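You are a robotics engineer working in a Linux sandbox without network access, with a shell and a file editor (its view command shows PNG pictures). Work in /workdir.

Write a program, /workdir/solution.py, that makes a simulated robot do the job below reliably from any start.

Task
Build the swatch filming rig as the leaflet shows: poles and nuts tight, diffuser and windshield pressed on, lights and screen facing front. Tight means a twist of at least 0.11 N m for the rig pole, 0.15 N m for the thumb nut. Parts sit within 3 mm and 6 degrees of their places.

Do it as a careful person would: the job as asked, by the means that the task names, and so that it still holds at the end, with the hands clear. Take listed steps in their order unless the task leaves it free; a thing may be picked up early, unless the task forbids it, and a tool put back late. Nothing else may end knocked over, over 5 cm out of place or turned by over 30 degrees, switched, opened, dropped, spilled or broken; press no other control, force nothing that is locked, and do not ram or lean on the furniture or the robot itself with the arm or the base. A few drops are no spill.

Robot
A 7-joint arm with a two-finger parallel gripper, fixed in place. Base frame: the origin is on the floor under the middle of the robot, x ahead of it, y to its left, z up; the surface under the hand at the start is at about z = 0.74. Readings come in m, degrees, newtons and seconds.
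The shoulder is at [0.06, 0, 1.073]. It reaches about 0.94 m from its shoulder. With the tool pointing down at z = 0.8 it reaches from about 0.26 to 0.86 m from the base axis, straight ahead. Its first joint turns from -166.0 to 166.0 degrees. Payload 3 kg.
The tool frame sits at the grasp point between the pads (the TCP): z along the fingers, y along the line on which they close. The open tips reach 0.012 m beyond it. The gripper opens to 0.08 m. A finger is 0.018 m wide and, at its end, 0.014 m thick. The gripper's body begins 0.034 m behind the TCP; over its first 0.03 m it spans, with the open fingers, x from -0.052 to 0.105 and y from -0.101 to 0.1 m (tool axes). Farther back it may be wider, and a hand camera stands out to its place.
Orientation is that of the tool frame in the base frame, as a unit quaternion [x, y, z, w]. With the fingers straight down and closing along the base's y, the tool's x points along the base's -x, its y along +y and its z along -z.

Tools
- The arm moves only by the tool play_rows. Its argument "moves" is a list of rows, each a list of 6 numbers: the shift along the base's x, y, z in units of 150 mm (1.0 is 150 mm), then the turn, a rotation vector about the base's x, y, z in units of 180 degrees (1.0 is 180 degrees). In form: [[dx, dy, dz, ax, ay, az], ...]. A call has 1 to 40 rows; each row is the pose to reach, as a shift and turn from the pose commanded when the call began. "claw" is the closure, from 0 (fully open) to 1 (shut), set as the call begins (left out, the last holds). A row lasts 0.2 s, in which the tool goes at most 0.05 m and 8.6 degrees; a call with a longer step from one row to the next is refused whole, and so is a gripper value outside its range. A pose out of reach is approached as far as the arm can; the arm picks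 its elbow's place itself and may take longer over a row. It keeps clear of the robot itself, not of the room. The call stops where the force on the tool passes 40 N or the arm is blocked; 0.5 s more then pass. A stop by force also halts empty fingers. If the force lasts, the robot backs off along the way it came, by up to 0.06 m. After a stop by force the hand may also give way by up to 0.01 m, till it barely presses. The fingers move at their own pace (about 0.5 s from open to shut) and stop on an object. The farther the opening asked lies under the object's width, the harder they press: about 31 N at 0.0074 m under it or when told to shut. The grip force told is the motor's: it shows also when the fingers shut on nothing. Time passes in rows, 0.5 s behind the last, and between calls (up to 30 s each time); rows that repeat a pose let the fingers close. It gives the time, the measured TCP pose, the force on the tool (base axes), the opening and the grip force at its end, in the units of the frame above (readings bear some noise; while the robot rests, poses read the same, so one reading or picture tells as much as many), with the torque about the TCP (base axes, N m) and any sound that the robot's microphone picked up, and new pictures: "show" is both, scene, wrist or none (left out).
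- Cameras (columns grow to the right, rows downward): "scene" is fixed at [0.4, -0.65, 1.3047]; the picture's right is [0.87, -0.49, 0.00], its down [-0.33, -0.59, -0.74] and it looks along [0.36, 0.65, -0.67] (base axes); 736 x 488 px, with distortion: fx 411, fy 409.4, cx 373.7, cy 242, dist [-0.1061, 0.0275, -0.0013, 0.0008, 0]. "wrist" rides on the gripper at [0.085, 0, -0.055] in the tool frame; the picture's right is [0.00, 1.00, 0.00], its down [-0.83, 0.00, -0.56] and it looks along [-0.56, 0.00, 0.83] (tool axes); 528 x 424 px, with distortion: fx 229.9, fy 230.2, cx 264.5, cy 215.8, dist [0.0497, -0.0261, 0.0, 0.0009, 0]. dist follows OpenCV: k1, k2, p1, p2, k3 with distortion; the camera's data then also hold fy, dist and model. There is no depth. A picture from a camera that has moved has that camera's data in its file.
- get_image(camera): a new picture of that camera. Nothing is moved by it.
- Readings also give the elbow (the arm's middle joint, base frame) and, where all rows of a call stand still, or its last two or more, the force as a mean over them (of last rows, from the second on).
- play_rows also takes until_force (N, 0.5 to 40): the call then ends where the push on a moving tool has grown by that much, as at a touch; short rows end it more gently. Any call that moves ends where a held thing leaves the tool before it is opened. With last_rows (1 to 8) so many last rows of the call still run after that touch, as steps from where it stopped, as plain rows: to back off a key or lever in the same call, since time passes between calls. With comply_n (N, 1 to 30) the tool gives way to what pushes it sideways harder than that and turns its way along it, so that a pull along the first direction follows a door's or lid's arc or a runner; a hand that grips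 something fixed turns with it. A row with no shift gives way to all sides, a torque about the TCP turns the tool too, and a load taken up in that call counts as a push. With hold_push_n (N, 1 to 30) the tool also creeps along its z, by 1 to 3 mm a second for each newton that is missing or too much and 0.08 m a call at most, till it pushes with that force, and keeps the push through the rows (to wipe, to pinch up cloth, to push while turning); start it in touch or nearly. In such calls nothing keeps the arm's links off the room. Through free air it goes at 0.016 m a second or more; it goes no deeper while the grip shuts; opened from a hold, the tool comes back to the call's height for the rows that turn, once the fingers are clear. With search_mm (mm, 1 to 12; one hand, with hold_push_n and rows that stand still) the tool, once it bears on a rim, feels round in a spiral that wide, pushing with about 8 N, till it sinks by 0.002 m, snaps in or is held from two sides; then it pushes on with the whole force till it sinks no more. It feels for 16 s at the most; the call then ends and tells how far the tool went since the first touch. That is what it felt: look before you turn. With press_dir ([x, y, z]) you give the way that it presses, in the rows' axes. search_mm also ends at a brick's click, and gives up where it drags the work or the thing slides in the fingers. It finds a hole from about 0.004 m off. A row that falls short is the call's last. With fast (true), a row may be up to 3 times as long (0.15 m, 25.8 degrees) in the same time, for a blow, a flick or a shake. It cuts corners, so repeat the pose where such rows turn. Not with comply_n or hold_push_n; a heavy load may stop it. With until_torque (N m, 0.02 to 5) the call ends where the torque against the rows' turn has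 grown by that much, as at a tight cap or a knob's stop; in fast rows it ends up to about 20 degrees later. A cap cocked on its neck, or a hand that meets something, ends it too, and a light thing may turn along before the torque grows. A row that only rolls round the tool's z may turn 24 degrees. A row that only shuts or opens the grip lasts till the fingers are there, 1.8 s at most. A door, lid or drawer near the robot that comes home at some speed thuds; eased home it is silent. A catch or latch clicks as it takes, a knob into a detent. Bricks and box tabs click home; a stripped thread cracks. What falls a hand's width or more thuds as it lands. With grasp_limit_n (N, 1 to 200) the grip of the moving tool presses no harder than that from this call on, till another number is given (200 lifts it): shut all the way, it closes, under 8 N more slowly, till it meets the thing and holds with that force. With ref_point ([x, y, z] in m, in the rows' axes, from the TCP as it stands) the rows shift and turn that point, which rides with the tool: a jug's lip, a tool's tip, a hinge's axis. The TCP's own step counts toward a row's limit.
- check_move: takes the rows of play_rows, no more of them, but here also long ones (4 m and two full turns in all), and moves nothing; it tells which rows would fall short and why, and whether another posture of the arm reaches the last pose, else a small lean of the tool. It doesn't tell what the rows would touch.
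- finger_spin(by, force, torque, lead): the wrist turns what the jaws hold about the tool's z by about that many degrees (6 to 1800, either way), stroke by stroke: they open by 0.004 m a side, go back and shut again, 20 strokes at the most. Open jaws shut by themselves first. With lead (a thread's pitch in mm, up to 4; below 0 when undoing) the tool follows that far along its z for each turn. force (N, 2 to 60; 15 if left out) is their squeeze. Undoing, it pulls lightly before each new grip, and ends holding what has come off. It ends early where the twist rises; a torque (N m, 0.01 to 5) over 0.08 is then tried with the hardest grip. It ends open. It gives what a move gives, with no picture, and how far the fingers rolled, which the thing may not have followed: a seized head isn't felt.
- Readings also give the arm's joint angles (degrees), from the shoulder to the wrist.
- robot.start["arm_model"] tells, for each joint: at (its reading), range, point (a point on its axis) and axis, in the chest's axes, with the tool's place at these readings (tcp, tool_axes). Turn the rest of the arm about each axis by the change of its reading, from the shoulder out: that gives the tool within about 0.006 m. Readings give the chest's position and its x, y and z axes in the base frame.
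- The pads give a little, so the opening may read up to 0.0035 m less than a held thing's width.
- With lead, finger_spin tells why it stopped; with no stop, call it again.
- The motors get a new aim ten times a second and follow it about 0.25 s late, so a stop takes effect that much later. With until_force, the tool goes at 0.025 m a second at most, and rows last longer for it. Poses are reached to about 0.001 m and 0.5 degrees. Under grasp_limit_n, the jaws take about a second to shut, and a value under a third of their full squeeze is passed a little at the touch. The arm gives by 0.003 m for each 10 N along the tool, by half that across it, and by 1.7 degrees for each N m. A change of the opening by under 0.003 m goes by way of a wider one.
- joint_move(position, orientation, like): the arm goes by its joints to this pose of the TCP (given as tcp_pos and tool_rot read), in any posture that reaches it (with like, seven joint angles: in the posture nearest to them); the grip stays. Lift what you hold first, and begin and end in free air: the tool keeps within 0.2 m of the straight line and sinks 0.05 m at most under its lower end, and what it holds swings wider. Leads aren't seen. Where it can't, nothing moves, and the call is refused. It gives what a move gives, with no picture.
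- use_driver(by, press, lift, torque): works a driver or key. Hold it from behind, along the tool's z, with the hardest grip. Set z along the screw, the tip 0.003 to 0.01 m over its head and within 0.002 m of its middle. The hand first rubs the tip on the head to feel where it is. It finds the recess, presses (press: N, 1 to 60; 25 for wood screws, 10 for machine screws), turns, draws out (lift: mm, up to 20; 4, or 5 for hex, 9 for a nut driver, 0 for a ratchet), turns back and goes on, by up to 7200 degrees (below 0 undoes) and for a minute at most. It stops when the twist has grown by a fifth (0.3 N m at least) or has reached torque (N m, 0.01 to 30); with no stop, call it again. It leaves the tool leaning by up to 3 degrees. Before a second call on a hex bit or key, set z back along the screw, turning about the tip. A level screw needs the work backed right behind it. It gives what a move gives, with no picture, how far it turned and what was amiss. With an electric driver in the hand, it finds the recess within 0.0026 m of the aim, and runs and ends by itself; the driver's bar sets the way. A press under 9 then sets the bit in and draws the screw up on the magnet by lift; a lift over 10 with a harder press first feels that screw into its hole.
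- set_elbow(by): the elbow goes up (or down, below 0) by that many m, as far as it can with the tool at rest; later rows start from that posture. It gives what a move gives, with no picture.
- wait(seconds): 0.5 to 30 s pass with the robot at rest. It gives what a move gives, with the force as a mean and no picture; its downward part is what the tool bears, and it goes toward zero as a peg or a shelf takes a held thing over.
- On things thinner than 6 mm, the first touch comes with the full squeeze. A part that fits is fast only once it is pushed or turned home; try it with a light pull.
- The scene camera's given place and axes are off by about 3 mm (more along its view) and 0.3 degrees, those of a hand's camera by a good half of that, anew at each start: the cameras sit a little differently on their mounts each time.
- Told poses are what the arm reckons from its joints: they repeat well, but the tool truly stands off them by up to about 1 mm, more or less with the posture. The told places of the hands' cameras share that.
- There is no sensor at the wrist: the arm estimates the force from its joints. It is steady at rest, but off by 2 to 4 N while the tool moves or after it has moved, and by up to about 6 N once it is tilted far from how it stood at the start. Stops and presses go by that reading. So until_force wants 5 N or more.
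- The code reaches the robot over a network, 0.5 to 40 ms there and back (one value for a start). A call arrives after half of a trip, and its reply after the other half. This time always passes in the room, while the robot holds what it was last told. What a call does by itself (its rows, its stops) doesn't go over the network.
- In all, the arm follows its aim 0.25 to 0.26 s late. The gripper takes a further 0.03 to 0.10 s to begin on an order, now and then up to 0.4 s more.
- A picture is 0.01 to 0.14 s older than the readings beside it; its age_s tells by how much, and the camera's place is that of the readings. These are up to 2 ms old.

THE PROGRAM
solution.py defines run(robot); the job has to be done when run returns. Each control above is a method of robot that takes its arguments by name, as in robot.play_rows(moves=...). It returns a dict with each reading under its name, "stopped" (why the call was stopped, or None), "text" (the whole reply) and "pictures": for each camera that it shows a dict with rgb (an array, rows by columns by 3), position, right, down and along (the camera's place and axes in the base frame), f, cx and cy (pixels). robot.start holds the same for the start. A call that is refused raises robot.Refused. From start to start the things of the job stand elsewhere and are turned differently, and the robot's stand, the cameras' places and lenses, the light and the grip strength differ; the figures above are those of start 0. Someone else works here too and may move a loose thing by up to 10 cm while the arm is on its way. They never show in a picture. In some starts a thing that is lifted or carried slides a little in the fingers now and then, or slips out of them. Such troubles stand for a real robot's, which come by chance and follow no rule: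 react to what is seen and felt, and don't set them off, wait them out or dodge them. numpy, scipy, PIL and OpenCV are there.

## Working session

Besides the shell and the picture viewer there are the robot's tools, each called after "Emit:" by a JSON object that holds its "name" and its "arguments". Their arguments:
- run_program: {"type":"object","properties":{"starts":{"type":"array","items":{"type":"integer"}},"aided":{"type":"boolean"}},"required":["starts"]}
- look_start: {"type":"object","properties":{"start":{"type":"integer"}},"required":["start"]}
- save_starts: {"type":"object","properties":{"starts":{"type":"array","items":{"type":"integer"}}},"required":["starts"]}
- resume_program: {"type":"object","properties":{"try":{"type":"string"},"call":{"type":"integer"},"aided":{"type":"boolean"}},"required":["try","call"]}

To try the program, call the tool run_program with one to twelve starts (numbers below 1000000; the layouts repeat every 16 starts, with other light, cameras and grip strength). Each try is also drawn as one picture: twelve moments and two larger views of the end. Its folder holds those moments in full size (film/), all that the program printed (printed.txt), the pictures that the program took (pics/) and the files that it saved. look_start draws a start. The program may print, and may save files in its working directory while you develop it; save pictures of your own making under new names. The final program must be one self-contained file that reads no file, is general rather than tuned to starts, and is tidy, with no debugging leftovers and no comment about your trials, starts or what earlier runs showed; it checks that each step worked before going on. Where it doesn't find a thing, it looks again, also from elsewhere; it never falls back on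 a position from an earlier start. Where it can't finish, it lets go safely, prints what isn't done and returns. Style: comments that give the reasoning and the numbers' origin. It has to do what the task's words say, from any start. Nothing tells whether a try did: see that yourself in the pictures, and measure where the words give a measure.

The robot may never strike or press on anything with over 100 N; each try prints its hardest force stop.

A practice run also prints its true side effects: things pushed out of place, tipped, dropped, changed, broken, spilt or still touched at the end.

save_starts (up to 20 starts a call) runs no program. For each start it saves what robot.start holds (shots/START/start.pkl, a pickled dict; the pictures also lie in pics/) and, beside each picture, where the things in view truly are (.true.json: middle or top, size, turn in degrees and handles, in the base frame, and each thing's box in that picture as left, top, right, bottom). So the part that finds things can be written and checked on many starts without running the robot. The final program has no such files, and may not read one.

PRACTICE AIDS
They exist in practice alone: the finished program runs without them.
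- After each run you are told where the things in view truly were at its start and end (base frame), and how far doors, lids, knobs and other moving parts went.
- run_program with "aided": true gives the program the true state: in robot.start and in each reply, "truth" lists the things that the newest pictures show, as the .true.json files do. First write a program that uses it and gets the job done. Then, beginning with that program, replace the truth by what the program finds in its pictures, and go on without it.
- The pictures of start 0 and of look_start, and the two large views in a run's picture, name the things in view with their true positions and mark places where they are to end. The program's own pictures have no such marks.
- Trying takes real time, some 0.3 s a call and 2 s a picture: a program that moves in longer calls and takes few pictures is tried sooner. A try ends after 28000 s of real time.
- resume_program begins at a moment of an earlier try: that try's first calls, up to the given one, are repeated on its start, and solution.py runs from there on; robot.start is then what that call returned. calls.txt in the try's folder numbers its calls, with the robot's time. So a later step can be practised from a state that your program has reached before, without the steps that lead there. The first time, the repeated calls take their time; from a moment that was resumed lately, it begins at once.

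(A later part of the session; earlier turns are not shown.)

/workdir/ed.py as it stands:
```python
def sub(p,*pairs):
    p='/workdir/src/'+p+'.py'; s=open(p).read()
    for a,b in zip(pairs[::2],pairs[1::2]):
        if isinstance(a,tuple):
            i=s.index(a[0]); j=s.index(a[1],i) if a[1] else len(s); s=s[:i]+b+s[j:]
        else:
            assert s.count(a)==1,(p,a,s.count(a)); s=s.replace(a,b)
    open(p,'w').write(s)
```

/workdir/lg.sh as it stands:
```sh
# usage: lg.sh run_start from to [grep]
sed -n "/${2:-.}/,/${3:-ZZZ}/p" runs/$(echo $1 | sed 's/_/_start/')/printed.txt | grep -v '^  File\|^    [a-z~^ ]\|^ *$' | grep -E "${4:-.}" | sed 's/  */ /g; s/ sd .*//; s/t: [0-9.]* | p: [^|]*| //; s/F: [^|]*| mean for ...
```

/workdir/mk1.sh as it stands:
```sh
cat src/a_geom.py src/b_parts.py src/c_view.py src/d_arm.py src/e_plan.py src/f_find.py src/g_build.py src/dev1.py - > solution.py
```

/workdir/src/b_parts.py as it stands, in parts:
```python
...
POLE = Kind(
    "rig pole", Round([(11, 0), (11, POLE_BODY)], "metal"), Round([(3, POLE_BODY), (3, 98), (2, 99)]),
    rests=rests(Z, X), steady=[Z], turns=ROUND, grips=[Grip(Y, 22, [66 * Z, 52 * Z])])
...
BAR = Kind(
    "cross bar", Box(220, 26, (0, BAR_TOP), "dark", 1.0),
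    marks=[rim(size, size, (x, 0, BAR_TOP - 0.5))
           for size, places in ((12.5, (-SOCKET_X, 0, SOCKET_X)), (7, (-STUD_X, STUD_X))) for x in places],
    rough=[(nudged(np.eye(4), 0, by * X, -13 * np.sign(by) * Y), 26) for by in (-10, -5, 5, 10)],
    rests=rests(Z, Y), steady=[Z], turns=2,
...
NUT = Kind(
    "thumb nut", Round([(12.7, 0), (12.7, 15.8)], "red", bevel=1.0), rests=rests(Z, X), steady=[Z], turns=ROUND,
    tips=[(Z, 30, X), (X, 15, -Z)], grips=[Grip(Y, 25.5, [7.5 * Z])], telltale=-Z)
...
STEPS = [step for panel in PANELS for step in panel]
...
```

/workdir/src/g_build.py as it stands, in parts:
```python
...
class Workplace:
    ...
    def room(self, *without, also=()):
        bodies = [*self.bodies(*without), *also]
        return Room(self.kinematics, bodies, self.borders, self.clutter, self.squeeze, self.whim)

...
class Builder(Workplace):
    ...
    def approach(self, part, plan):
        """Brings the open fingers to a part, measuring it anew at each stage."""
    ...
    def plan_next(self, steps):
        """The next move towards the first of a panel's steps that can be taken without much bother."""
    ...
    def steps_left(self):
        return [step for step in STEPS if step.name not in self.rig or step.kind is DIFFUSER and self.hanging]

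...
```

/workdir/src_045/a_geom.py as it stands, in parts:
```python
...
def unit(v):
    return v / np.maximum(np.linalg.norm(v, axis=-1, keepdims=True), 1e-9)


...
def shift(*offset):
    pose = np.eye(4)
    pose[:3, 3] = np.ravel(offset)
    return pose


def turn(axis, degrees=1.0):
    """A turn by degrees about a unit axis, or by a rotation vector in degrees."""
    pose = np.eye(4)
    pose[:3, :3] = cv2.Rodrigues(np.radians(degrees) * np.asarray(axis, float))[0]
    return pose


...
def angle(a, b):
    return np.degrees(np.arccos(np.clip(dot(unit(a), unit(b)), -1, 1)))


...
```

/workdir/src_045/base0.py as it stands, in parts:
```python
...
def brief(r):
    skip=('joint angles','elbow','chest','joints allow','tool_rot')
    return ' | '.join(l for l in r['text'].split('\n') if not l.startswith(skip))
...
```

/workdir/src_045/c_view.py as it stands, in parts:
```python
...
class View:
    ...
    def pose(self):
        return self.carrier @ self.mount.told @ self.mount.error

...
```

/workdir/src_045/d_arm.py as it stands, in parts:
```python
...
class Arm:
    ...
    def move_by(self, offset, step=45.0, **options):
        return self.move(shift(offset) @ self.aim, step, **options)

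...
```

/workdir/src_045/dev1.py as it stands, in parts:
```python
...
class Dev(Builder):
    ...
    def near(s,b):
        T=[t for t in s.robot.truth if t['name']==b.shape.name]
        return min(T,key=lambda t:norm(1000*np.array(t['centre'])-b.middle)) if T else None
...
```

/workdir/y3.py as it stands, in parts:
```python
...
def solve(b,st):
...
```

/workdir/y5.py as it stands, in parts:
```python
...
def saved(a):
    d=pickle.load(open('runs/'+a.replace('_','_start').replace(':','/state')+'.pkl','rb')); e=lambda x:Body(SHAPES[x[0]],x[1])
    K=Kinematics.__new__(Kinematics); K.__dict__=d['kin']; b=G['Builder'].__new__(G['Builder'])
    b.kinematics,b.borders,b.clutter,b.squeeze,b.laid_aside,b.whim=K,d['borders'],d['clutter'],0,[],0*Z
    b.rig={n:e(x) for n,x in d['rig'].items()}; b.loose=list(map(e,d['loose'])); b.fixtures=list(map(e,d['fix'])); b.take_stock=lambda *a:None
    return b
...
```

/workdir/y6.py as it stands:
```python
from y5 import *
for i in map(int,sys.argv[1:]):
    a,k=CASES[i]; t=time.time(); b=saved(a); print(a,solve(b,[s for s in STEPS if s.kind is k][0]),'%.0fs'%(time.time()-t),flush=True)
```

View /workdir/runs/047_start161/film.png

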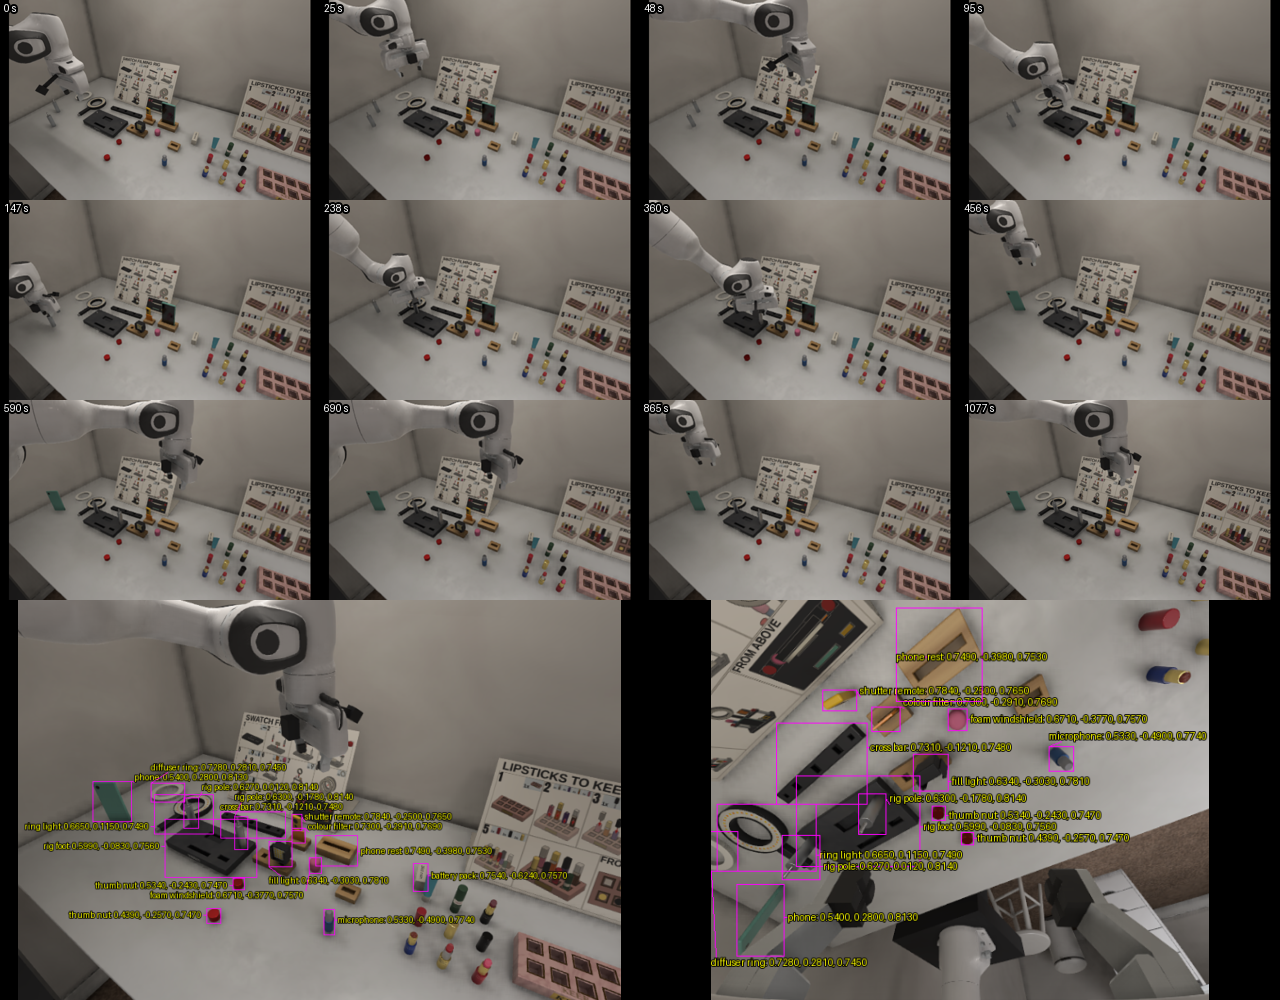

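```bash
cd /workdir; sh lg.sh 047_150 "pick cross" "pick fill" "pick|TRUE|Trying|FIND|shove|SHOVE|aside|RECOVER|FORCE|stop" 200 | head -50; echo; sh lg.sh 047_149 "pick shutter" ZZZ "pick|left|on |down|DONE" 200 | head -30; echo;  sh lg.sh 047_156 "pick shutter" ZZZ "pick|left|slide|Trying|set|down|DONE" 200 | head -30
```

```text
 pick cross bar 158 cost 8.7 tilt 0 gap 80 [ -0. -27. 19.] [-6. 53. -0. 84. -0. 42. -0.] [-14.93 1.47 0. ] False
 pick cross bar 195 cost 6.0 tilt 7 gap 38 [-30. 0. 23.] [-10. 48. 1. 95. 11. 39. 77.] None False
 down 222 [0.44 0.58 0.39] [ 0.09 0.09 -0.09] F: [-0.7, 2.0, 2.3] | gap: 0.0253 | row 34: FORCE r
 down 223 [0.29 0.59 0.39] [ 0.09 0.24 -0.26] F: [-1.2, 0.9, 1.9] | gap: 0.0253 | row 6: FORCE
 pick thumb nut 230 cost 1.0 tilt 0 gap 38 [ 0. 0. 16.] [ -27. 26. 0. 141. 0. 13. -102.] None False
 down 253 [-0.03 0.12 5.7 ] [-0.1 -0.1 -0.25] F: [0.2, 1.1, 1.2] | gap: 0.0245 | row 15: FORCE r
 spin 260 [ 0.41 0.22 -5. ] [ 0.02 0.16 152.31] mF: [0.36, 0.92, -1.19] | gap: 0.0391 | fingers rolled: 18.0 | strokes: 2 | stopped: the twist at the wrist rose to the torque asked for
 pick thumb nut 267 cost 9.3 tilt 40 gap 10 [-4. -7. 35.] [-45. 41. 2. 107. 48. 54. 40.] [-27.71 -16. 0. ] False
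 FIND thumb nut 4 0.80 (([ 549., -321., 748.]), 0, array([-0., 0., 1.]), 1)
 FIND thumb nut 6 0.85 (([ 549., -320., 748.]), 0, array([-0., 0., 1.]), 1)
Trying again: the thumb nut didn't give way.
RECOVER 305
 FIND foam windshield 4 0.37 (([ 587., -366., 755.]), -133, array([ 1., -0., 0.]), 1)
 FIND foam windshield 8 0.62 (([ 583., -370., 758.]), 0, array([ 0., -0., 1.]), 1)
 FIND foam windshield 10 0.77 (([ 583., -368., 758.]), 0, array([-0., -0., 1.]), 1)
 pick thumb nut 335 cost 9.3 tilt 40 gap 10 [-4. -7. 35.] [-45. 41. 2. 108. 48. 54. 40.] [-36.37 -21. 0. ] False
 FIND thumb nut 4 0.81 (([ 549., -321., 748.]), 0, array([-0., 0., 1.]), 1)
 FIND thumb nut 6 0.84 (([ 549., -321., 748.]), 0, array([0., 0., 1.]), 1)
Trying again: the thumb nut didn't give way.
RECOVER 372
 FIND foam windshield 4 0.38 (([ 587., -365., 755.]), -115, array([ 1., -0., 0.]), 1)
 FIND foam windshield 8 0.70 (([ 584., -369., 758.]), 0, array([0., 0., 1.]), 1)
 FIND foam windshield 10 0.76 (([ 583., -369., 758.]), 0, array([ 0., -0., 1.]), 1)
 pick thumb nut 401 cost 12.1 tilt 50 gap 10 [-5. -8. 35.] [-48. 44. 2. 104. 53. 64. 36.] [-82. -0. 0.] False
 FIND thumb nut 4 0.83 (([ 513., -319., 748.]), 0, array([-0., -0., 1.]), 1)
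 FIND thumb nut 6 0.85 (([ 513., -319., 748.]), 0, array([-0., -0., 1.]), 1)
 pick thumb nut 442 cost 7.9 tilt 15 gap 38 [ 1. -0. 21.] [-35. 37. -0. 112. -2. 45. -3.] None [520. 320. 740.]
 pick thumb nut 477 cost 0.6 tilt 0 gap 38 [ 0. 0. 16.] [ 35. 35. 0. 123. -0. 23. 35.] None False
 down 501 [-0.33 -0.12 5.63] [-0.11 0.23 -0.16] F: [-0.1, 2.3, 0.6] | gap: 0.0249 | row 14: FORCE r
 spin 508 [ 0.33 -0.11 -5.5 ] [ 1.16 0.17 159.66] mF: [1.49, 1.51, -0.76] | gap: 0.0391 | fingers rolled: 2.0 | strokes: 2 | stopped: the twist at the wrist rose to the torque asked for
 pick fill light 515 cost 0.2 tilt 0 gap 58 [-0. -6. 63.] [-29. 36. -0. 109. -0. 35. 2.] None False

 pick shutter remote 464 cost 8.2 tilt 38 gap 44 [-2. -1. 42.] [ 12. 66. 4. 66. 47. 24. 105.] None [600. 140. 740.]
 pick shutter remote 496 cost 2.3 tilt 38 gap 42 [ 0. 2. 44.] [ 7. 44. 1. 98. 23. 71. -156.] None False
 down 518 [ 0.14 -0.24 -0.23] [-0.1 0.11 0.25] F: [-3.8, -0.1, -0.3] | gap: 0.0294 | row 28: FORCE r
 down 519 [ 0.14 -0.14 -0.23] [-0.1 0.11 0.25] F: [-4.1, -0.2, -0.3] | gap: 0.0294 | row 5: FORCE
 on rig 526 shutter remote [0.62] 3
 pick phone 526 cost 1.6 tilt 30 gap 80 [ -0. -1. 137.] [ 21. 47. 2. 84. 31. 26. -55.] None False
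 down 555 [ 0.38 -0.25 17.33] [-0.14 -0.12 0.06] F: [-1.8, 0.0, -1.5] | gap: 0.0739 | row 14: FORCE r
 down 558 [ 1.26 -0.52 -0.07] [ 0.08 0.22 -0.11] F: [-2.3, 0.4, -0.5] | gap: 0.0739 | row 22: FORCE r
 down 559 [ 1.42 -0.44 -0.07] [ 0.07 0.11 -0.11] F: [-2.7, 0.1, 0.2] | gap: 0.0739 | row 5: FORCE
 on rig 566 phone [0.61 0.17 0.26] 3
 on rig 575 battery pack [0.46] 3
 on rig 575 left pole [0.47] 3
 on rig 575 right pole [0.49] 3
 on rig 575 cross bar [0.59] 3
 on rig 575 left nut [0.6] 3
 on rig 575 right nut [0.55] 3
 on rig 575 fill light [0.47] 3
 on rig 575 microphone [0.47] 3
 on rig 575 colour filter [0.64] 3
 on rig 575 windshield [0.77] 3
 on rig 575 ring light [0.6 0.19 0.25 0.1 0.08] 3
 on rig 575 shutter remote [0.59] 3
 on rig 575 phone [0.61 0.17 0.26] 3
DONE 576 09:20:00

 pick shutter remote 556 cost 17.9 tilt 45 gap 39 [ 0. -2. 47.] [16. 79. 14. 41. 38. 53. 84.] None [600. 140. 740.]
 slide shutter remote 0.39 0.49 / 0.56 0.70 way 1.1 [-0.6 0.1 -0.7] [-0. 1.5 -0.1]
 set 579 [-0.13 0.19 0.12] [0.18 0.17 0.02] F: [-0.2, -1.1, 1.5] | gap: 0.0294
 pick shutter remote 584 cost 12.2 tilt 52 gap 18 [-14. 0. 42.] [ 3. 55. 1. 80. 26. 92. 24.] None False
 slide shutter remote 0.29 0.57 / 0.33 0.66 way 9.7 [-2.2 0. 1.3] [-0. 12.9 0. ]
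Trying again: the shutter remote can't be placed as it is held.
 slide shutter remote 0.65 0.64 / 0.64 0.68 way 0.8 [-0.4 0. 0.4] [-0. -0.4 0. ]
 set 613 [0.5 0.24 3.04] [-0.09 0.11 -0.19] F: [0.5, -0.9, 1.3] | gap: 0.0099 | row 9: FORCE
 on rig 635 left pole [0.4] 3
 on rig 635 left nut [0.6] 3
 pick shutter remote 635 cost 13.1 tilt 52 gap 18 [14. 0. 42.] [ 4. 32. 4. 127. 109. 41. 25.] None False
 slide shutter remote 0.44 0.38 / 0.52 0.61 way 5.6 [ 2.5 0. -2.4] [-0. -5. -0.]
 down 659 [ 1. -0.7 13.95] [-0.08 -0.11 0.26] F: [0.6, -1.9, 0.7] | gap: 0.0099 | row 16: FORCE r
 down 660 [ 0.86 -1.02 -0.49] [-0.23 -0.21 0.33] F: [1.5, -4.7, 2.0] | gap: 0.0099 | row 17: FORCE r
 on rig 681 left pole [0.41] 3
 on rig 681 left nut [0.49] 2
DONE 682 09:22:10
```

```bash
cd /workdir; cat src/dev1.py
```

```text
import pickle,time,traceback,os
np.set_printoptions(precision=2,suppress=True,linewidth=200)
KINDS={k.name:k for k in list(globals().values()) if isinstance(k,Kind)}
SHAPES={n:k for n,k in list(globals().items()) if isinstance(k,Shape) and n.isupper()}
NAME={id(k):n for n,k in SHAPES.items()}
def brief(r):
    skip=('joint angles','elbow','chest','joints allow','tool_rot','moment','grip_force','tcp_pos','t:')
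    return ' | '.join(l[:110] for l in r['text'].split('\n') if not l.startswith(skip)).replace('wrist_force','F').replace('finger_gap','gap').replace('the force on the tool changed by as much as was asked; the commanded pose now lies on the','FORCE')
class Spy:
    def __init__(s,robot): s.r=robot; s.start=robot.start; s.Refused=robot.Refused; s.n=0; s.q=0; s.truth=robot.start.get('truth') or []; s.pic=None
    def __getattr__(s,n):
        def call(**k):
            s.n+=1
            if s.n>1500: raise KeyboardInterrupt
            try: r=getattr(s.r,n)(**k)
            except s.Refused as e: print('   !',s.n,n,'REFUSED',np.round(s.q),np.round(k.get('like',0)),e); raise
            s.q=r.get('joint angles',s.q)
            if n=='get_image': s.truth=r.get('truth') or []; s.pic=r['pictures'][k['camera']]
            elif r['stopped'] and 'as was asked' not in r['text'] and n!='finger_spin' or 'heard' in r['text'] or 'reach' in r['text']: print('   !',s.n,n,brief(r))
            return r
        return call
_fit=fit
QUIET=[0]
def fit(bodies,views,*a,**k):
    m=_fit(bodies,views,*a,**k)
    if not QUIET[0]: print('   fit',NAME.get(id(bodies[0].shape)),len(bodies),len(views),m)
    return m
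def quiet(f):
    def g(*a,**k):
        QUIET[0]+=1
        try: return f(*a,**k)
        finally: QUIET[0]-=1
    return g
slide_in_hand=quiet(slide_in_hand); settle=quiet(settle); Builder.lean_on_rig=quiet(Builder.lean_on_rig)
_find=Search.find
def find(s,kind,others,props):
    QUIET[0]+=1; r,f=_find(s,kind,others,props); QUIET[0]-=1; print('  FIND',kind.name,len(s.views),'%.2f'%r,f and (f[0].middle.round(),round(bearing(f[0].pose[:3,0])),f[0].pose[2,:3].round(2),len(f))); return r,f
Search.find=find
class Dev(Builder):
    last={}
    def look(s):
        v=super().look(); c=dict(s.robot.pic); c.update(n=s.robot.n,joints=s.arm.joints,tool=s.arm.pose,gap=s.arm.gap,truth=s.robot.truth,mount=s.mount.told@s.mount.error,told=s.mount.told,held=s.held and (NAME[id(s.held.shape)],s.held.pose),bodies=[(NAME[id(b.shape)],b.pose) for b in s.bodies()],by=traceback.extract_stack()[-2].name)
        c['rgb']=cv2.imencode('.png',np.ascontiguousarray(c['rgb']))[1]; pickle.dump(c,open('shots.pkl','ab'))
        if s.held:
            b=Body(s.held.shape,s.arm.pose@s.held.pose); t=s.near(b)
            if t: print('   look',s.robot.n,'held true-est',(1000*np.array(t['centre'])-b.middle)@s.arm.pose[:3,:3],'tilt',t['tilt'],'est %.0f'%angle(b.pose[:3,2],Z),'gap %.1f'%s.arm.gap)
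        for t in s.robot.truth:
            L=s.last.setdefault(t['name'],[]); p=1000*np.array(t['centre'])
            if not(s.held and s.held.shape.name==t['name']) and min([norm(p-q) for q in L]+[norm(p-b.middle) for n,b in s.rig.items() if n!='foot']+[99])>8:
                if len(L)>=1+(t['name'] in('rig pole','thumb nut')): print('  TRUE MOVE',s.robot.n,t['name'],L[-1],p,t['tilt'],'tcp',s.arm.pose[:3,3].round())
                L.append(p)
        return v
    def near(s,b):
        T=[t for t in s.robot.truth if t['name']==b.shape.name]
        return min(T,key=lambda t:norm(1000*np.array(t['centre'])-b.middle)) if T else None
    def note(s,tag,goal):
        if tag=='slid': return
        if tag=='on': return print('   on rig',s.robot.n,goal[0],np.array(goal[1]),goal[2])
        if tag=='peg':
            t=s.near(goal)
            if t:
                print('   peg',s.robot.n,'true',t['yaw']%90,'est %.0f'%(bearing(goal.pose[:3,0])%90))
            return
        if s.held: s.kind=s.held.shape; print('  ',tag,s.robot.n,*difference(goal,s.arm.pose@s.held.pose),brief(s.arm.reply))
        if tag=='down' and s.robot.truth: s.look()
        if tag!='spin':
            b=Body(s.kind,goal); t=s.near(b); f=s.near(s.foot); R=s.foot.pose[:3,:3]
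            if t: print('  ',tag,'true-goal',(1000*np.array(t['centre'])-b.middle)@R,t['yaw'],t['tilt'],f and ('foot',(1000*np.array(f['centre'])-s.foot.middle)@R,f['yaw'],f['tilt']))
    def confirm(s,part,view):
        sh=np.mgrid[-4:5:2,-4:5:2,:1].reshape(3,-1).T
        print('   confirm',s.robot.n,*['%s%s=%.0f'%('*'*(b is part),NAME[id(b.shape)][:5].lower(),100*rate(b,[view],s.bodies(),sh).max()) for b in [s.foot,*s.loose] if s.in_plain_view(b,view,400)])
        super().confirm(part,view)
    def approach(s,part,plan):
        T=part.pose@plan.tool; print(' pick',part.shape.name,s.robot.n,'cost %.1f tilt %.0f gap %.0f'%(plan.cost,angle(T[:3,2],-Z),plan.gap),plan.tool[:3,3].round(),plan.posture.round(),plan.way,plan.target is not None and plan.target[:3,3].round())
        super().approach(part,plan)
    def advance(s,steps):
        s.save(); print('STEP',steps[0].name,s.robot.n,s.arm.reply['t'],time.ctime()[11:19],flush=True)
        if steps[0].name==STOP: raise KeyboardInterrupt
        super().advance(steps)
    troubles=0
    def recover(s):
        s.save(); print('RECOVER',s.robot.n); s.troubles+=1
        if s.troubles>PATIENCE: raise KeyboardInterrupt
        super().recover()
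    def save(s):
        def e(b): return b and (NAME[id(b.shape)],b.pose)
        pickle.dump(dict(n=s.robot.n,told=s.mount.told,error=s.mount.error,rig={n:e(b) for n,b in s.rig.items()},seats=s.seats,loose=list(map(e,s.loose)),fix=list(map(e,s.fixtures)),held=e(s.held),width=s.width,borders=s.borders,clutter=s.clutter,aim=s.arm.aim,hanging=s.hanging,joints=s.arm.joints,kin=s.kinematics.__dict__),open('state%d.pkl'%s.robot.n,'wb'))
    def restore(s,p):
        def e(x): return x and Body(SHAPES[x[0]],x[1])
        d=pickle.load(open(p,'rb')); s.robot.n=d['n']; s.mount.told,s.mount.error=d['told'],d['error']; s.arm.aim=d['aim']; s.kinematics.__dict__=d['kin']
        s.rig={n:e(x) for n,x in d['rig'].items()}; s.seats=d['seats']; s.loose=list(map(e,d['loose'])); s.fixtures=list(map(e,d['fix'])); s.borders,s.clutter,s.held,s.width=d['borders'],d['clutter'],e(d['held']),d['width']; s.surveyed=True; s.hanging=d.get('hanging',False)
def run(robot):
    robot=Spy(robot)
    if RESUME: robot.start={**pickle.load(open('/workdir/shots/0/start.pkl','rb')),**{k:v for k,v in robot.start.items() if k!='pictures'}}
    b=Dev(robot)
    try:
        b.restore(RESUME) if RESUME else b.survey()
        b.save(); print('mount',b.mount.error[:3,3],rotvec(b.mount.error),len(b.clutter),robot.n,time.ctime()[11:19])
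        HOOK(b)
        b.build()
        b.save(); print('DONE',robot.n,time.ctime()[11:19])
    except BaseException: print(traceback.format_exc())
    print(' '*2500)
PATIENCE=4; RESUME=None; STOP=None; CHEAT=False; HOOK=lambda b:None
```

```bash
cd /workdir; for r in "280,291" "348,358" "415,426"; do sed -n "${r}p" runs/047_start150/calls.txt | cut -c1-260; echo; done; sh lg.sh 047_150 "pick thumb nut 267" "RECOVER 305" . 220
```

```text
280 825.3 s get_image
281 826.2 s play_rows
282 828.5 s play_rows
283 829.2 s play_rows
284 834.1 s play_rows
285 834.8 s play_rows
286 835.7 s play_rows
287 835.7 s get_image
288 836.6 s play_rows
289 836.6 s get_image
290 838.6 s joint_move
291 839.7 s play_rows

348 964.6 s play_rows
349 966.5 s play_rows
350 967.2 s play_rows
351 973.5 s play_rows
352 974.2 s play_rows
353 975.3 s play_rows
354 975.3 s get_image
355 976.4 s play_rows
356 976.4 s get_image
357 978.4 s joint_move
358 979.5 s play_rows

415 1099.3 s play_rows
416 1101.7 s play_rows
417 1102.4 s play_rows
418 1110.9 s play_rows
419 1114.4 s play_rows
420 1115.1 s play_rows
421 1116.0 s play_rows
422 1116.0 s get_image
423 1116.9 s play_rows
424 1117.0 s get_image
425 1119.2 s joint_move
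426 1120.3 s play_rows

 pick thumb nut 267 cost 9.3 tilt 40 gap 10 [-4. -7. 35.] [-45. 41. 2. 107. 48. 54. 40.] [-27.71 -16. 0. ] False
 confirm 272 fill_=42 *nut=48 winds=43 micro=63
 fit NUT 1 1 [-0.12 0.49 -0.11 -0. -0. 0. ]
 confirm 276 fill_=63 filte=48 *nut=80 winds=0 micro=55
 fit NUT 1 2 [-0.05 -0.09 0.03 -0. -0. -0. ]
 confirm 278 fill_=55 *nut=78 winds=46 micro=64
 fit NUT 1 3 [ 0.06 -0.13 0.17 0. -0. -0. ]
 confirm 280 fill_=43 winds=52 micro=74
 fit NUT 1 4 [ 0.08 -0.11 0.23 0. -0. -0. ]
 FIND thumb nut 4 0.80 (([ 549., -321., 748.]), 0, array([-0., 0., 1.]), 1)
 FIND thumb nut 6 0.85 (([ 549., -320., 748.]), 0, array([-0., 0., 1.]), 1)
label -0.0 -0.25262928
Trying again: the thumb nut didn't give way.
RECOVER 305
```

```bash
cd /workdir; grep -n "^NUT" -A6 src/b_parts.py; sh lg.sh 043_134 "pick cross" "pick fill" "pick|Trying" 200 2>/dev/null; sh lg.sh 044_134 "pick cross" "pick fill" "pick|Trying" 200 2>/dev/null; grep -h "pick .*\] \[.*\] \[.*\] False" runs/04[3-7]*/printed.txt | sed 's/  */ /g' | cut -c1-150; cat x_drop.py | head -30
```

```text
84:NUT = Kind(
85-    "thumb nut", Round([(12.7, 0), (12.7, 15.8)], "red", bevel=1.0), rests=rests(Z, X), steady=[Z], turns=ROUND,
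86-    tips=[(Z, 30, X), (X, 15, -Z)], grips=[Grip(Y, 25.5, [7.5 * Z])], telltale=-Z)
87-# How the microphone's peg is turned is seen in the hand, unless the camera leans over its head.
88-MICROPHONE = Kind(
89-    "microphone", Box(PEG, PEG, (0, PEG_LENGTH), bevel=0.5), Round([(10.4, PEG_LENGTH), (10.4, 45)], "blue", bevel=1.2),
90-    Round([(7.9, 45), (7.9, 64), (5.5, 69)], "metal"), rests=rests(Z, X), steady=[Z], turns=4,
 pick cross bar 146 cost 9.0 tilt 0 gap 80 [ -0. -27. 19.] [-6. 53. 0. 85. 0. 42. -0.] [-14.93 1.46 0. ] False
 pick cross bar 173 cost 5.7 tilt 0 gap 38 [-0. 0. 21.] [-6. 47. -0. 96. -0. 37. 90.] None False
 pick thumb nut 208 cost 0.9 tilt 0 gap 38 [ 0. 0. 16.] [ -27. 26. 0. 141. 0. 13. -102.] None False
 pick thumb nut 246 cost 10.6 tilt 30 gap 38 [-0. -1. 22.] [-41. 42. 1. 105. 34. 52. 39.] None [520. 320. 740.]
 pick thumb nut 281 cost 0.4 tilt 0 gap 38 [-0. -0. 16.] [ 35. 35. -0. 122. -0. 23. -175.] None False
 pick fill light 318 cost 0.2 tilt 0 gap 58 [-0. -6. 63.] [-29. 36. 0. 109. 0. 35. 1.] None False
 pick rig foot 49 cost 9.7 tilt 0 gap 80 [ 0. 79. 19.] [ -7. 18. 0. 160. 0. 2. -106.] [ 8.1 -49.34 0. ] False
 pick cross bar 146 cost 9.0 tilt 0 gap 80 [ -0. -27. 19.] [-6. 53. 0. 85. 0. 42. -0.] [-14.93 1.46 0. ] False
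 pick cross bar 252 cost 14.7 tilt 0 gap 80 [ 0. -5. 34.] [ 1. 48. -0. 92. -0. 40. 10.] [-21.76 3.23 0. ] False
 pick rig foot 49 cost 1.4 tilt 10 gap 48 [132. -0. 19.] [ 11. 14. 1. 163. 26. 12. 7.] [ 37.45 -14.04 0. ] False
 pick cross bar 148 cost 12.4 tilt 0 gap 80 [ 0. -5. 34.] [ 38. 65. -0. 60. -0. 55. -10.] [-21.35 -23.84 0. ] False
 pick cross bar 144 cost 12.6 tilt 0 gap 80 [ 0. -5. 34.] [-15. 60. 0. 70. 0. 51. -12.] [-71.92 3.44 0. ] False
 pick rig foot 49 cost 9.7 tilt 0 gap 80 [ 0. 79. 19.] [ -7. 18. 0. 160. 0. 2. -106.] [ 8.04 -49.35 0. ] False
 pick rig foot 114 cost 2.1 tilt 0 gap 80 [ 0. 79. 19.] [ -13. 19. 0. 158. 0. 3. -112.] [ 8.37 -49.29 0. ] False
 pick cross bar 311 cost 5.7 tilt 20 gap 80 [ -0. -25. 18.] [-5. 52. -0. 96. -2. 12. 3.] [-76.47 8.99 0. ] False
 pick colour filter 497 cost 14.6 tilt 20 gap 23 [-4. 19. 23.] [ 27. 78. -1. 39. -21. 60. -91.] [-33.11 -25.84 0. ] False
 pick shutter remote 908 cost 63.8 tilt 30 gap 12 [ 5. 21. 28.] [ 25. 66. 2. 62. 37. 45. -92.] [18.64 11.68 0. ] False
 pick shutter remote 941 cost 64.1 tilt 30 gap 23 [ 5. 21. 28.] [25. 72. 2. 52. 35. 49. 91.] [10.69 -5.45 0. ] False
 pick cross bar 191 cost 12.6 tilt 0 gap 80 [-0. -5. 35.] [-15. 60. 0. 70. 0. 51. -12.] [-81.91 3.85 0. ] False
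 pick colour filter 538 cost 54.3 tilt 30 gap 24 [ 0. 19. 19.] [ -34. 68. 6. 69. 2. 14. -195.] [ 10.2 -61.16 0. ] False
 pick colour filter 571 cost 49.2 tilt 30 gap 20 [-0. 19. 19.] [ -33. 78. 1. 48. 10. 25. -199.] [-16.06 -38.81 0. ] False
 pick colour filter 602 cost 53.9 tilt 30 gap 24 [-0. 19. 19.] [ -37. 82. 3. 40. 9. 29. -202.] [-9.47 -7.37 0. ] False
 pick cross bar 158 cost 8.7 tilt 0 gap 80 [ -0. -27. 19.] [-6. 53. -0. 84. -0. 42. -0.] [-14.93 1.47 0. ] False
 pick thumb nut 267 cost 9.3 tilt 40 gap 10 [-4. -7. 35.] [-45. 41. 2. 107. 48. 54. 40.] [-27.71 -16. 0. ] False
 pick thumb nut 335 cost 9.3 tilt 40 gap 10 [-4. -7. 35.] [-45. 41. 2. 108. 48. 54. 40.] [-36.37 -21. 0. ] False
 pick thumb nut 401 cost 12.1 tilt 50 gap 10 [-5. -8. 35.] [-48. 44. 2. 104. 53. 64. 36.] [-82. -0. 0.] False
 pick rig pole 166 cost 7.9 tilt 10 gap 8 [28. -2. 48.] [ 12. 26. -1. 135. -27. 21. -70.] [-31.07 7.68 0. ] False
 pick cross bar 204 cost 12.0 tilt 0 gap 53 [ 0. -0. 32.] [ 38. 64. 0. 62. 0. 54. -11.] [-41.13 8.52 0. ] False
PATIENCE=60
def HOOK(b):
    rng=np.random.default_rng(int(abs(b.foot.middle[0])*1000)); done=set(); P=dict(default=.45); P.update(DROPS)
    _pick=b.pick
    def pick(part,plan):
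        _pick(part,plan); k=part.shape.name
        if k not in done and rng.random()<P.get(k,P['default']):
            way=unit((b.foot.middle-part.middle)*(X+Y))*rng.uniform(0,30); up=rng.uniform(0,50)
            b.arm.move_by(up*Z); print('DROP',k,b.robot.n,round(up),way.round()); done.add(k)
            b.arm.play([shift(way*(i+1)/2+10*(i+1)*Z)@b.arm.aim for i in range(2)],gap=min(b.width+25,80)); b.arm.stay(2,gap=0); b.check()
        done.add(k)
    b.pick=pick
    _rec=b.recover; count=Counter()
    def recover():
        count[len(b.rig)]+=1
        if count[len(b.rig)]>3:
            k=b.kind_now; count[len(b.rig)]=0; print('SKIP',k.name)
            if k in (POLE,BAR): raise KeyboardInterrupt
            gone={k,{MICROPHONE:WINDSHIELD,FILL_LIGHT:FILTER,RING_LIGHT:DIFFUSER}.get(k)}
            STEPS[:]=[s for s in STEPS if s.kind not in gone or s.name in b.rig]
        _rec()
    b.recover=recover
    _adv=b.advance
    def advance(steps): b.kind_now=steps[0].kind; _adv(steps)
    b.advance=advance
    _sight=b.sight
    def sight(kind,*a,**k):
        b.stations=b.stations[:max(0,4-len(b.views)//4)]
        try: return _sight(kind,*a,**k)
        except Trouble: b.kind_now=kind; count[len(b.rig)]+=3; raise
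```

```bash
cd /workdir; cat > x_drag.py <<'E'
RESUME='/workdir/runs/047_start150/state267.pkl'
def HOOK(b):
    arm=b.arm
    plan,step,part=b.plan_next([s for s in b.steps_left() if s.kind is NUT])
    b.approach(part,plan)
    def rep(t,look=True):
        r=brief(arm.reply)[:150]
        if look: b.robot.get_image(camera='scene')
        n=b.near(part); print('  X',t,(arm.pose[:3,3]-part.middle).round(1),r,n and (1000*np.array(n['centre'])-part.middle).round(1), n and n['tilt'])
    rep('start')
    arm.move_by(-14*Z,1.2,until_force=6); rep('touch')
    arm.move_by(-3*Z); rep('press')
    u=unit(plan.way)
    for i in range(2): arm.move_by(4*u,1.5,until_force=30); rep('drag')
    arm.move_by(-3*Z); rep('press')
    for i in range(3): arm.move_by(4*u,1.5,until_force=30); rep('drag')
    raise KeyboardInterrupt
E
sh mk1.sh < x_drag.py
```

```text
(no output)
```

Emit:
{"name": "resume_program", "arguments": {"try": "047_start150", "call": 267, "aided": true}}

```text
start 150: the program ran to its end; ended at 836 s after 31 calls; force stops 0; side effects: rig nut1 is still touched; picture: runs/048_start150/film.png
truly, at the start (base frame, m): rig foot middle [0.627, -0.055, 0.756], turned -93.0 degrees; cross bar middle [0.739, -0.068, 0.748], turned -96.0 degrees; ring light middle [0.685, 0.181, 0.749], turned -94.0 degrees; microphone middle [0.503, -0.278, 0.774], turned -3.0 degrees; fill light middle [0.618, -0.303, 0.781], turned -120.0 degrees; colour filter middle [0.723, -0.243, 0.769], turned -97.0 degrees; shutter remote middle [0.448, -0.035, 0.765], turned -118.0 degrees; battery pack middle [0.453, -0.343, 0.757], turned 21.0 degrees; phone middle [0.766, -0.35, 0.819], turned -71.0 degrees; rig pole middle [0.487, 0.164, 0.789],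 turned -77.0 degrees; rig pole middle [0.52, 0.282, 0.789], turned -111.0 degrees; thumb nut middle [0.474, -0.213, 0.747], turned -83.0 degrees; thumb nut middle [0.55, -0.32, 0.747], turned -67.0 degrees; diffuser ring middle [0.696, 0.38, 0.745], turned -42.0 degrees; foam windshield middle [0.584, -0.369, 0.757], turned -1.0 degrees
truly, at the end (base frame, m): rig foot middle [0.627, -0.054, 0.756], turned -93.0 degrees; cross bar middle [0.656, -0.055, 0.847], turned 87.0 degrees; ring light middle [0.685, 0.181, 0.749], turned -94.0 degrees; microphone middle [0.503, -0.278, 0.774], turned -3.0 degrees; fill light middle [0.618, -0.303, 0.781], turned -120.0 degrees; shutter remote middle [0.448, -0.035, 0.765], turned -118.0 degrees; battery pack middle [0.647, -0.055, 0.769], turned -93.0 degrees; phone middle [0.766, -0.35, 0.819], turned -71.0 degrees; rig pole middle [0.652, -0.151, 0.814], turned -9.0 degrees; thumb nut middle [0.543, -0.328, 0.754], turned -61.0 degrees; diffuser ring middle [0.696, 0.38, 0.745], turned -42.0 degrees; foam windshield middle [0.584, -0.369, 0.757], turned -1.0 degrees; parts block middle [0.633, -0.279, 0.749], turned -120.0 degrees; remote rest middle [0.638, -0.435, 0.748], turned -90.0 degrees; phone rest middle [0.766, -0.35, 0.753], turned -71.0 degrees; blue lipstick middle [0.568, -0.6, 0.77], turned -90.0 degrees
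```

```bash
cd /workdir; grep " X \|pick" runs/048_start150/printed.txt | cut -c1-250
```

```text
 pick thumb nut 267 cost 9.3 tilt 40 gap 10 [-4. -7. 35.] [-45.  41.   2. 107.  48.  54.  40.] [-27.71 -16.     0.  ] False
  X start [-3.9 -6.3 27. ] F: [0.9, 0.9, -2.0] | gap: 0.0101 [ 0.7  1.1 -1.1] 0
  X touch [-4.  -7.  22.2] F: [0.0, 1.4, -2.2] | gap: 0.0101 | stopped in row 9: FORCE ro [ 0.7  1.1 -0.1] 0
  X press [-3.9 -7.1 22. ] F: [-1.7, 3.0, 4.4] | gap: 0.0099 [ 0.7  1.1 -1.1] 0
  X drag [-5.2 -7.7 22. ] F: [3.7, 3.9, 4.1] | gap: 0.0102 [-1.3  0.1 -0.1] 2
  X drag [ -8.6 -11.   22.7] F: [4.5, 3.4, 7.9] | gap: 0.0104 [-3.3 -1.9  1.9] 11
  X press [ -8.2 -10.2  22.4] F: [3.5, 4.4, 13.1] | gap: 0.0104 [-3.3 -1.9  0.9] 7
  X drag [-13.  -17.3  22. ] F: [4.0, -3.0, 10.2] | gap: 0.0111 [-6.3 -7.9  5.9] 39
  X drag [-15.5 -17.5  21.1] F: [6.1, -0.9, 8.8] | gap: 0.0111 [-6.3 -7.9  5.9] 40
  X drag [-21.  -18.7  17.9] F: [3.3, 0.0, 3.0] | gap: 0.0108 [-6.3 -6.9  5.9] 39
```

```bash
cd /workdir; cat > e1.py <<'E'
from ed import sub
sub('e_plan','''        # Both have to bear on it, and leaning fingers hang lower with their corners.
        stands += [(0, top @ shift((4 + abs(lean) / 6.5) * Z) @ turn(Y, lean)) for top in tops
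''','''        # Both have to bear on it, which leaning fingers do with their lower corners.
        stands += [(0, top @ shift(4 * Z) @ turn(Y, lean) @ shift(-9 * np.sign(lean) * X)) for top in tops
''','''        costs += np.where(leads, leads / 100, 4)
        few = costs.argsort()[:min(np.isfinite(costs).sum(), 50)]
        leads, poses, postures, costs = leads[few], poses[few], postures[few], costs[few]
''','''        # Dragging is less sure than pushing, and more so on the fingers' corners.
        doubts = np.where(leads, leads / 100, 4 + angle(poses[:, :3, 2], -Z) / 8)
        few = (costs + doubts).argsort()[:min(np.isfinite(costs).sum(), 50)]
        leads, poses, postures, costs, doubts = (values[few] for values in (leads, poses, postures, costs, doubts))
''','''np.maximum(costs, room.costs(shift(way) @ poses, gap)[0] + 4 * (leads == 0))''','''np.maximum(costs, room.costs(shift(way) @ poses, gap)[0]) + doubts''')
E
PYTHONPATH=. python3 e1.py; cat > z2.py <<'E'
from y5 import *
for a,k in [('047_150:267',NUT),('047_150:158',BAR),('047_153:166',POLE),('047_153:204',BAR)]:
    try: b=saved(a)
    except Exception as e: print(a,e); continue
    st=[s for s in STEPS if s.kind is k and s.name not in b.rig][0]; t=time.time(); print(a,solve(b,st),round(time.time()-t),flush=True)
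E
(python3 z2.py > o1.txt 2>&1 &) ; timeout 500 python3 y6.py 2>&1 | cut -c1-200; cat o1.txt; grep -l "pick rig pole 166" runs/047*/printed.txt
```

```text
runs/047_start152/printed.txt
```

```bash
cd /workdir; cat y6.py; sleep 30; cat o1.txt; sh lg.sh 047_152 "RECOVER" "pick thumb" "pick|Trying|FIND" 200
```

```text
from y5 import *
for i in map(int,sys.argv[1:]):
    a,k=CASES[i]; t=time.time(); b=saved(a); print(a,solve(b,[s for s in STEPS if s.kind is k][0]),'%.0fs'%(time.time()-t),flush=True)
 FIND rig pole 4 0.49 (([555., 98., 751.]), -19, array([ 1., -0., -0.]), 1)
 FIND rig pole 8 0.47 (([554., 97., 751.]), -20, array([ 1., -0., -0.]), 1)
 FIND rig pole 12 0.41 (([553., 94., 751.]), -25, array([ 1., -0., -0.]), 1)
 FIND rig pole 14 0.60 (([553., 93., 751.]), -15, array([ 1., -0., -0.]), 1)
 pick rig pole 166 cost 7.9 tilt 10 gap 8 [28. -2. 48.] [ 12. 26. -1. 135. -27. 21. -70.] [-31.07 7.68 0. ] False
 pick rig pole 197 cost 8.5 tilt 8 gap 34 [ 6. 0. 52.] [ 13. 28. -3. 141. -22. 5. 47.] None [ 355. -417. 751.]
 pick rig pole 224 cost 5.1 tilt 22 gap 34 [ 6. 0. 67.] [ -56. 44. 0. 99. 2. 59. -177.] None [ 400. -340. 740.]
 pick rig pole 258 cost 0.0 tilt 0 gap 34 [ 0. -0. 67.] [ -45. 19. 0. 141. -0. 20. -105.] None False
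 pick cross bar 290 cost 8.7 tilt 8 gap 38 [30. 0. 23.] [ 0. 46. -1. 98. -12. 36. -84.] None False
 pick thumb nut 322 cost 0.6 tilt 0 gap 38 [ 0. 0. 16.] [-22. 23. 0. 149. -0. 8. 53.] None False
```

```bash
cd /workdir; timeout 300 python3 y6.py 0 1 4 5 2>&1 | cut -c1-200; cat o1.txt
```

```text
046_145:134  phon 13.1w74/8> batt 9.7w60/38 25s
046_145:264  batt 10.3w60/38 2s
046_131:651  !! 42s
046_140:594  filt 31.4qw50/0> filt 20.6qw38/0 54s
047_150:267  nut 10.6w25.5/30> nut 0.4w25.5/0 85
047_150:158  bar 8.7w/0S bar 6.3w26/7 68
```

```bash
cd /workdir; sleep 60; cat o1.txt; pkill -f z2.py; sh mkf.sh; cp solution.py final_049.py; rm -rf src_049; cp -r src src_049
```

```text
047_150:267  nut 10.6w25.5/30> nut 0.4w25.5/0 85
047_150:158  bar 8.7w/0S bar 6.3w26/7 68
047_153:166 [Errno 2] No such file or directory: 'runs/047_start153/state166.pkl'
047_153:204  bar 12.0w/0S bar 5.1w26/7 53
2424 lines; long: []
once: []
unused flanks {'eye'}
['print(f"Trying again: {trouble}.")', 'print("All parts are on the rig.")', 'print(f"Stopping, as {trouble}. Not done: {left}.")', 'print(f"Not done: the {name} wasn\'t felt to come tight.")']
```

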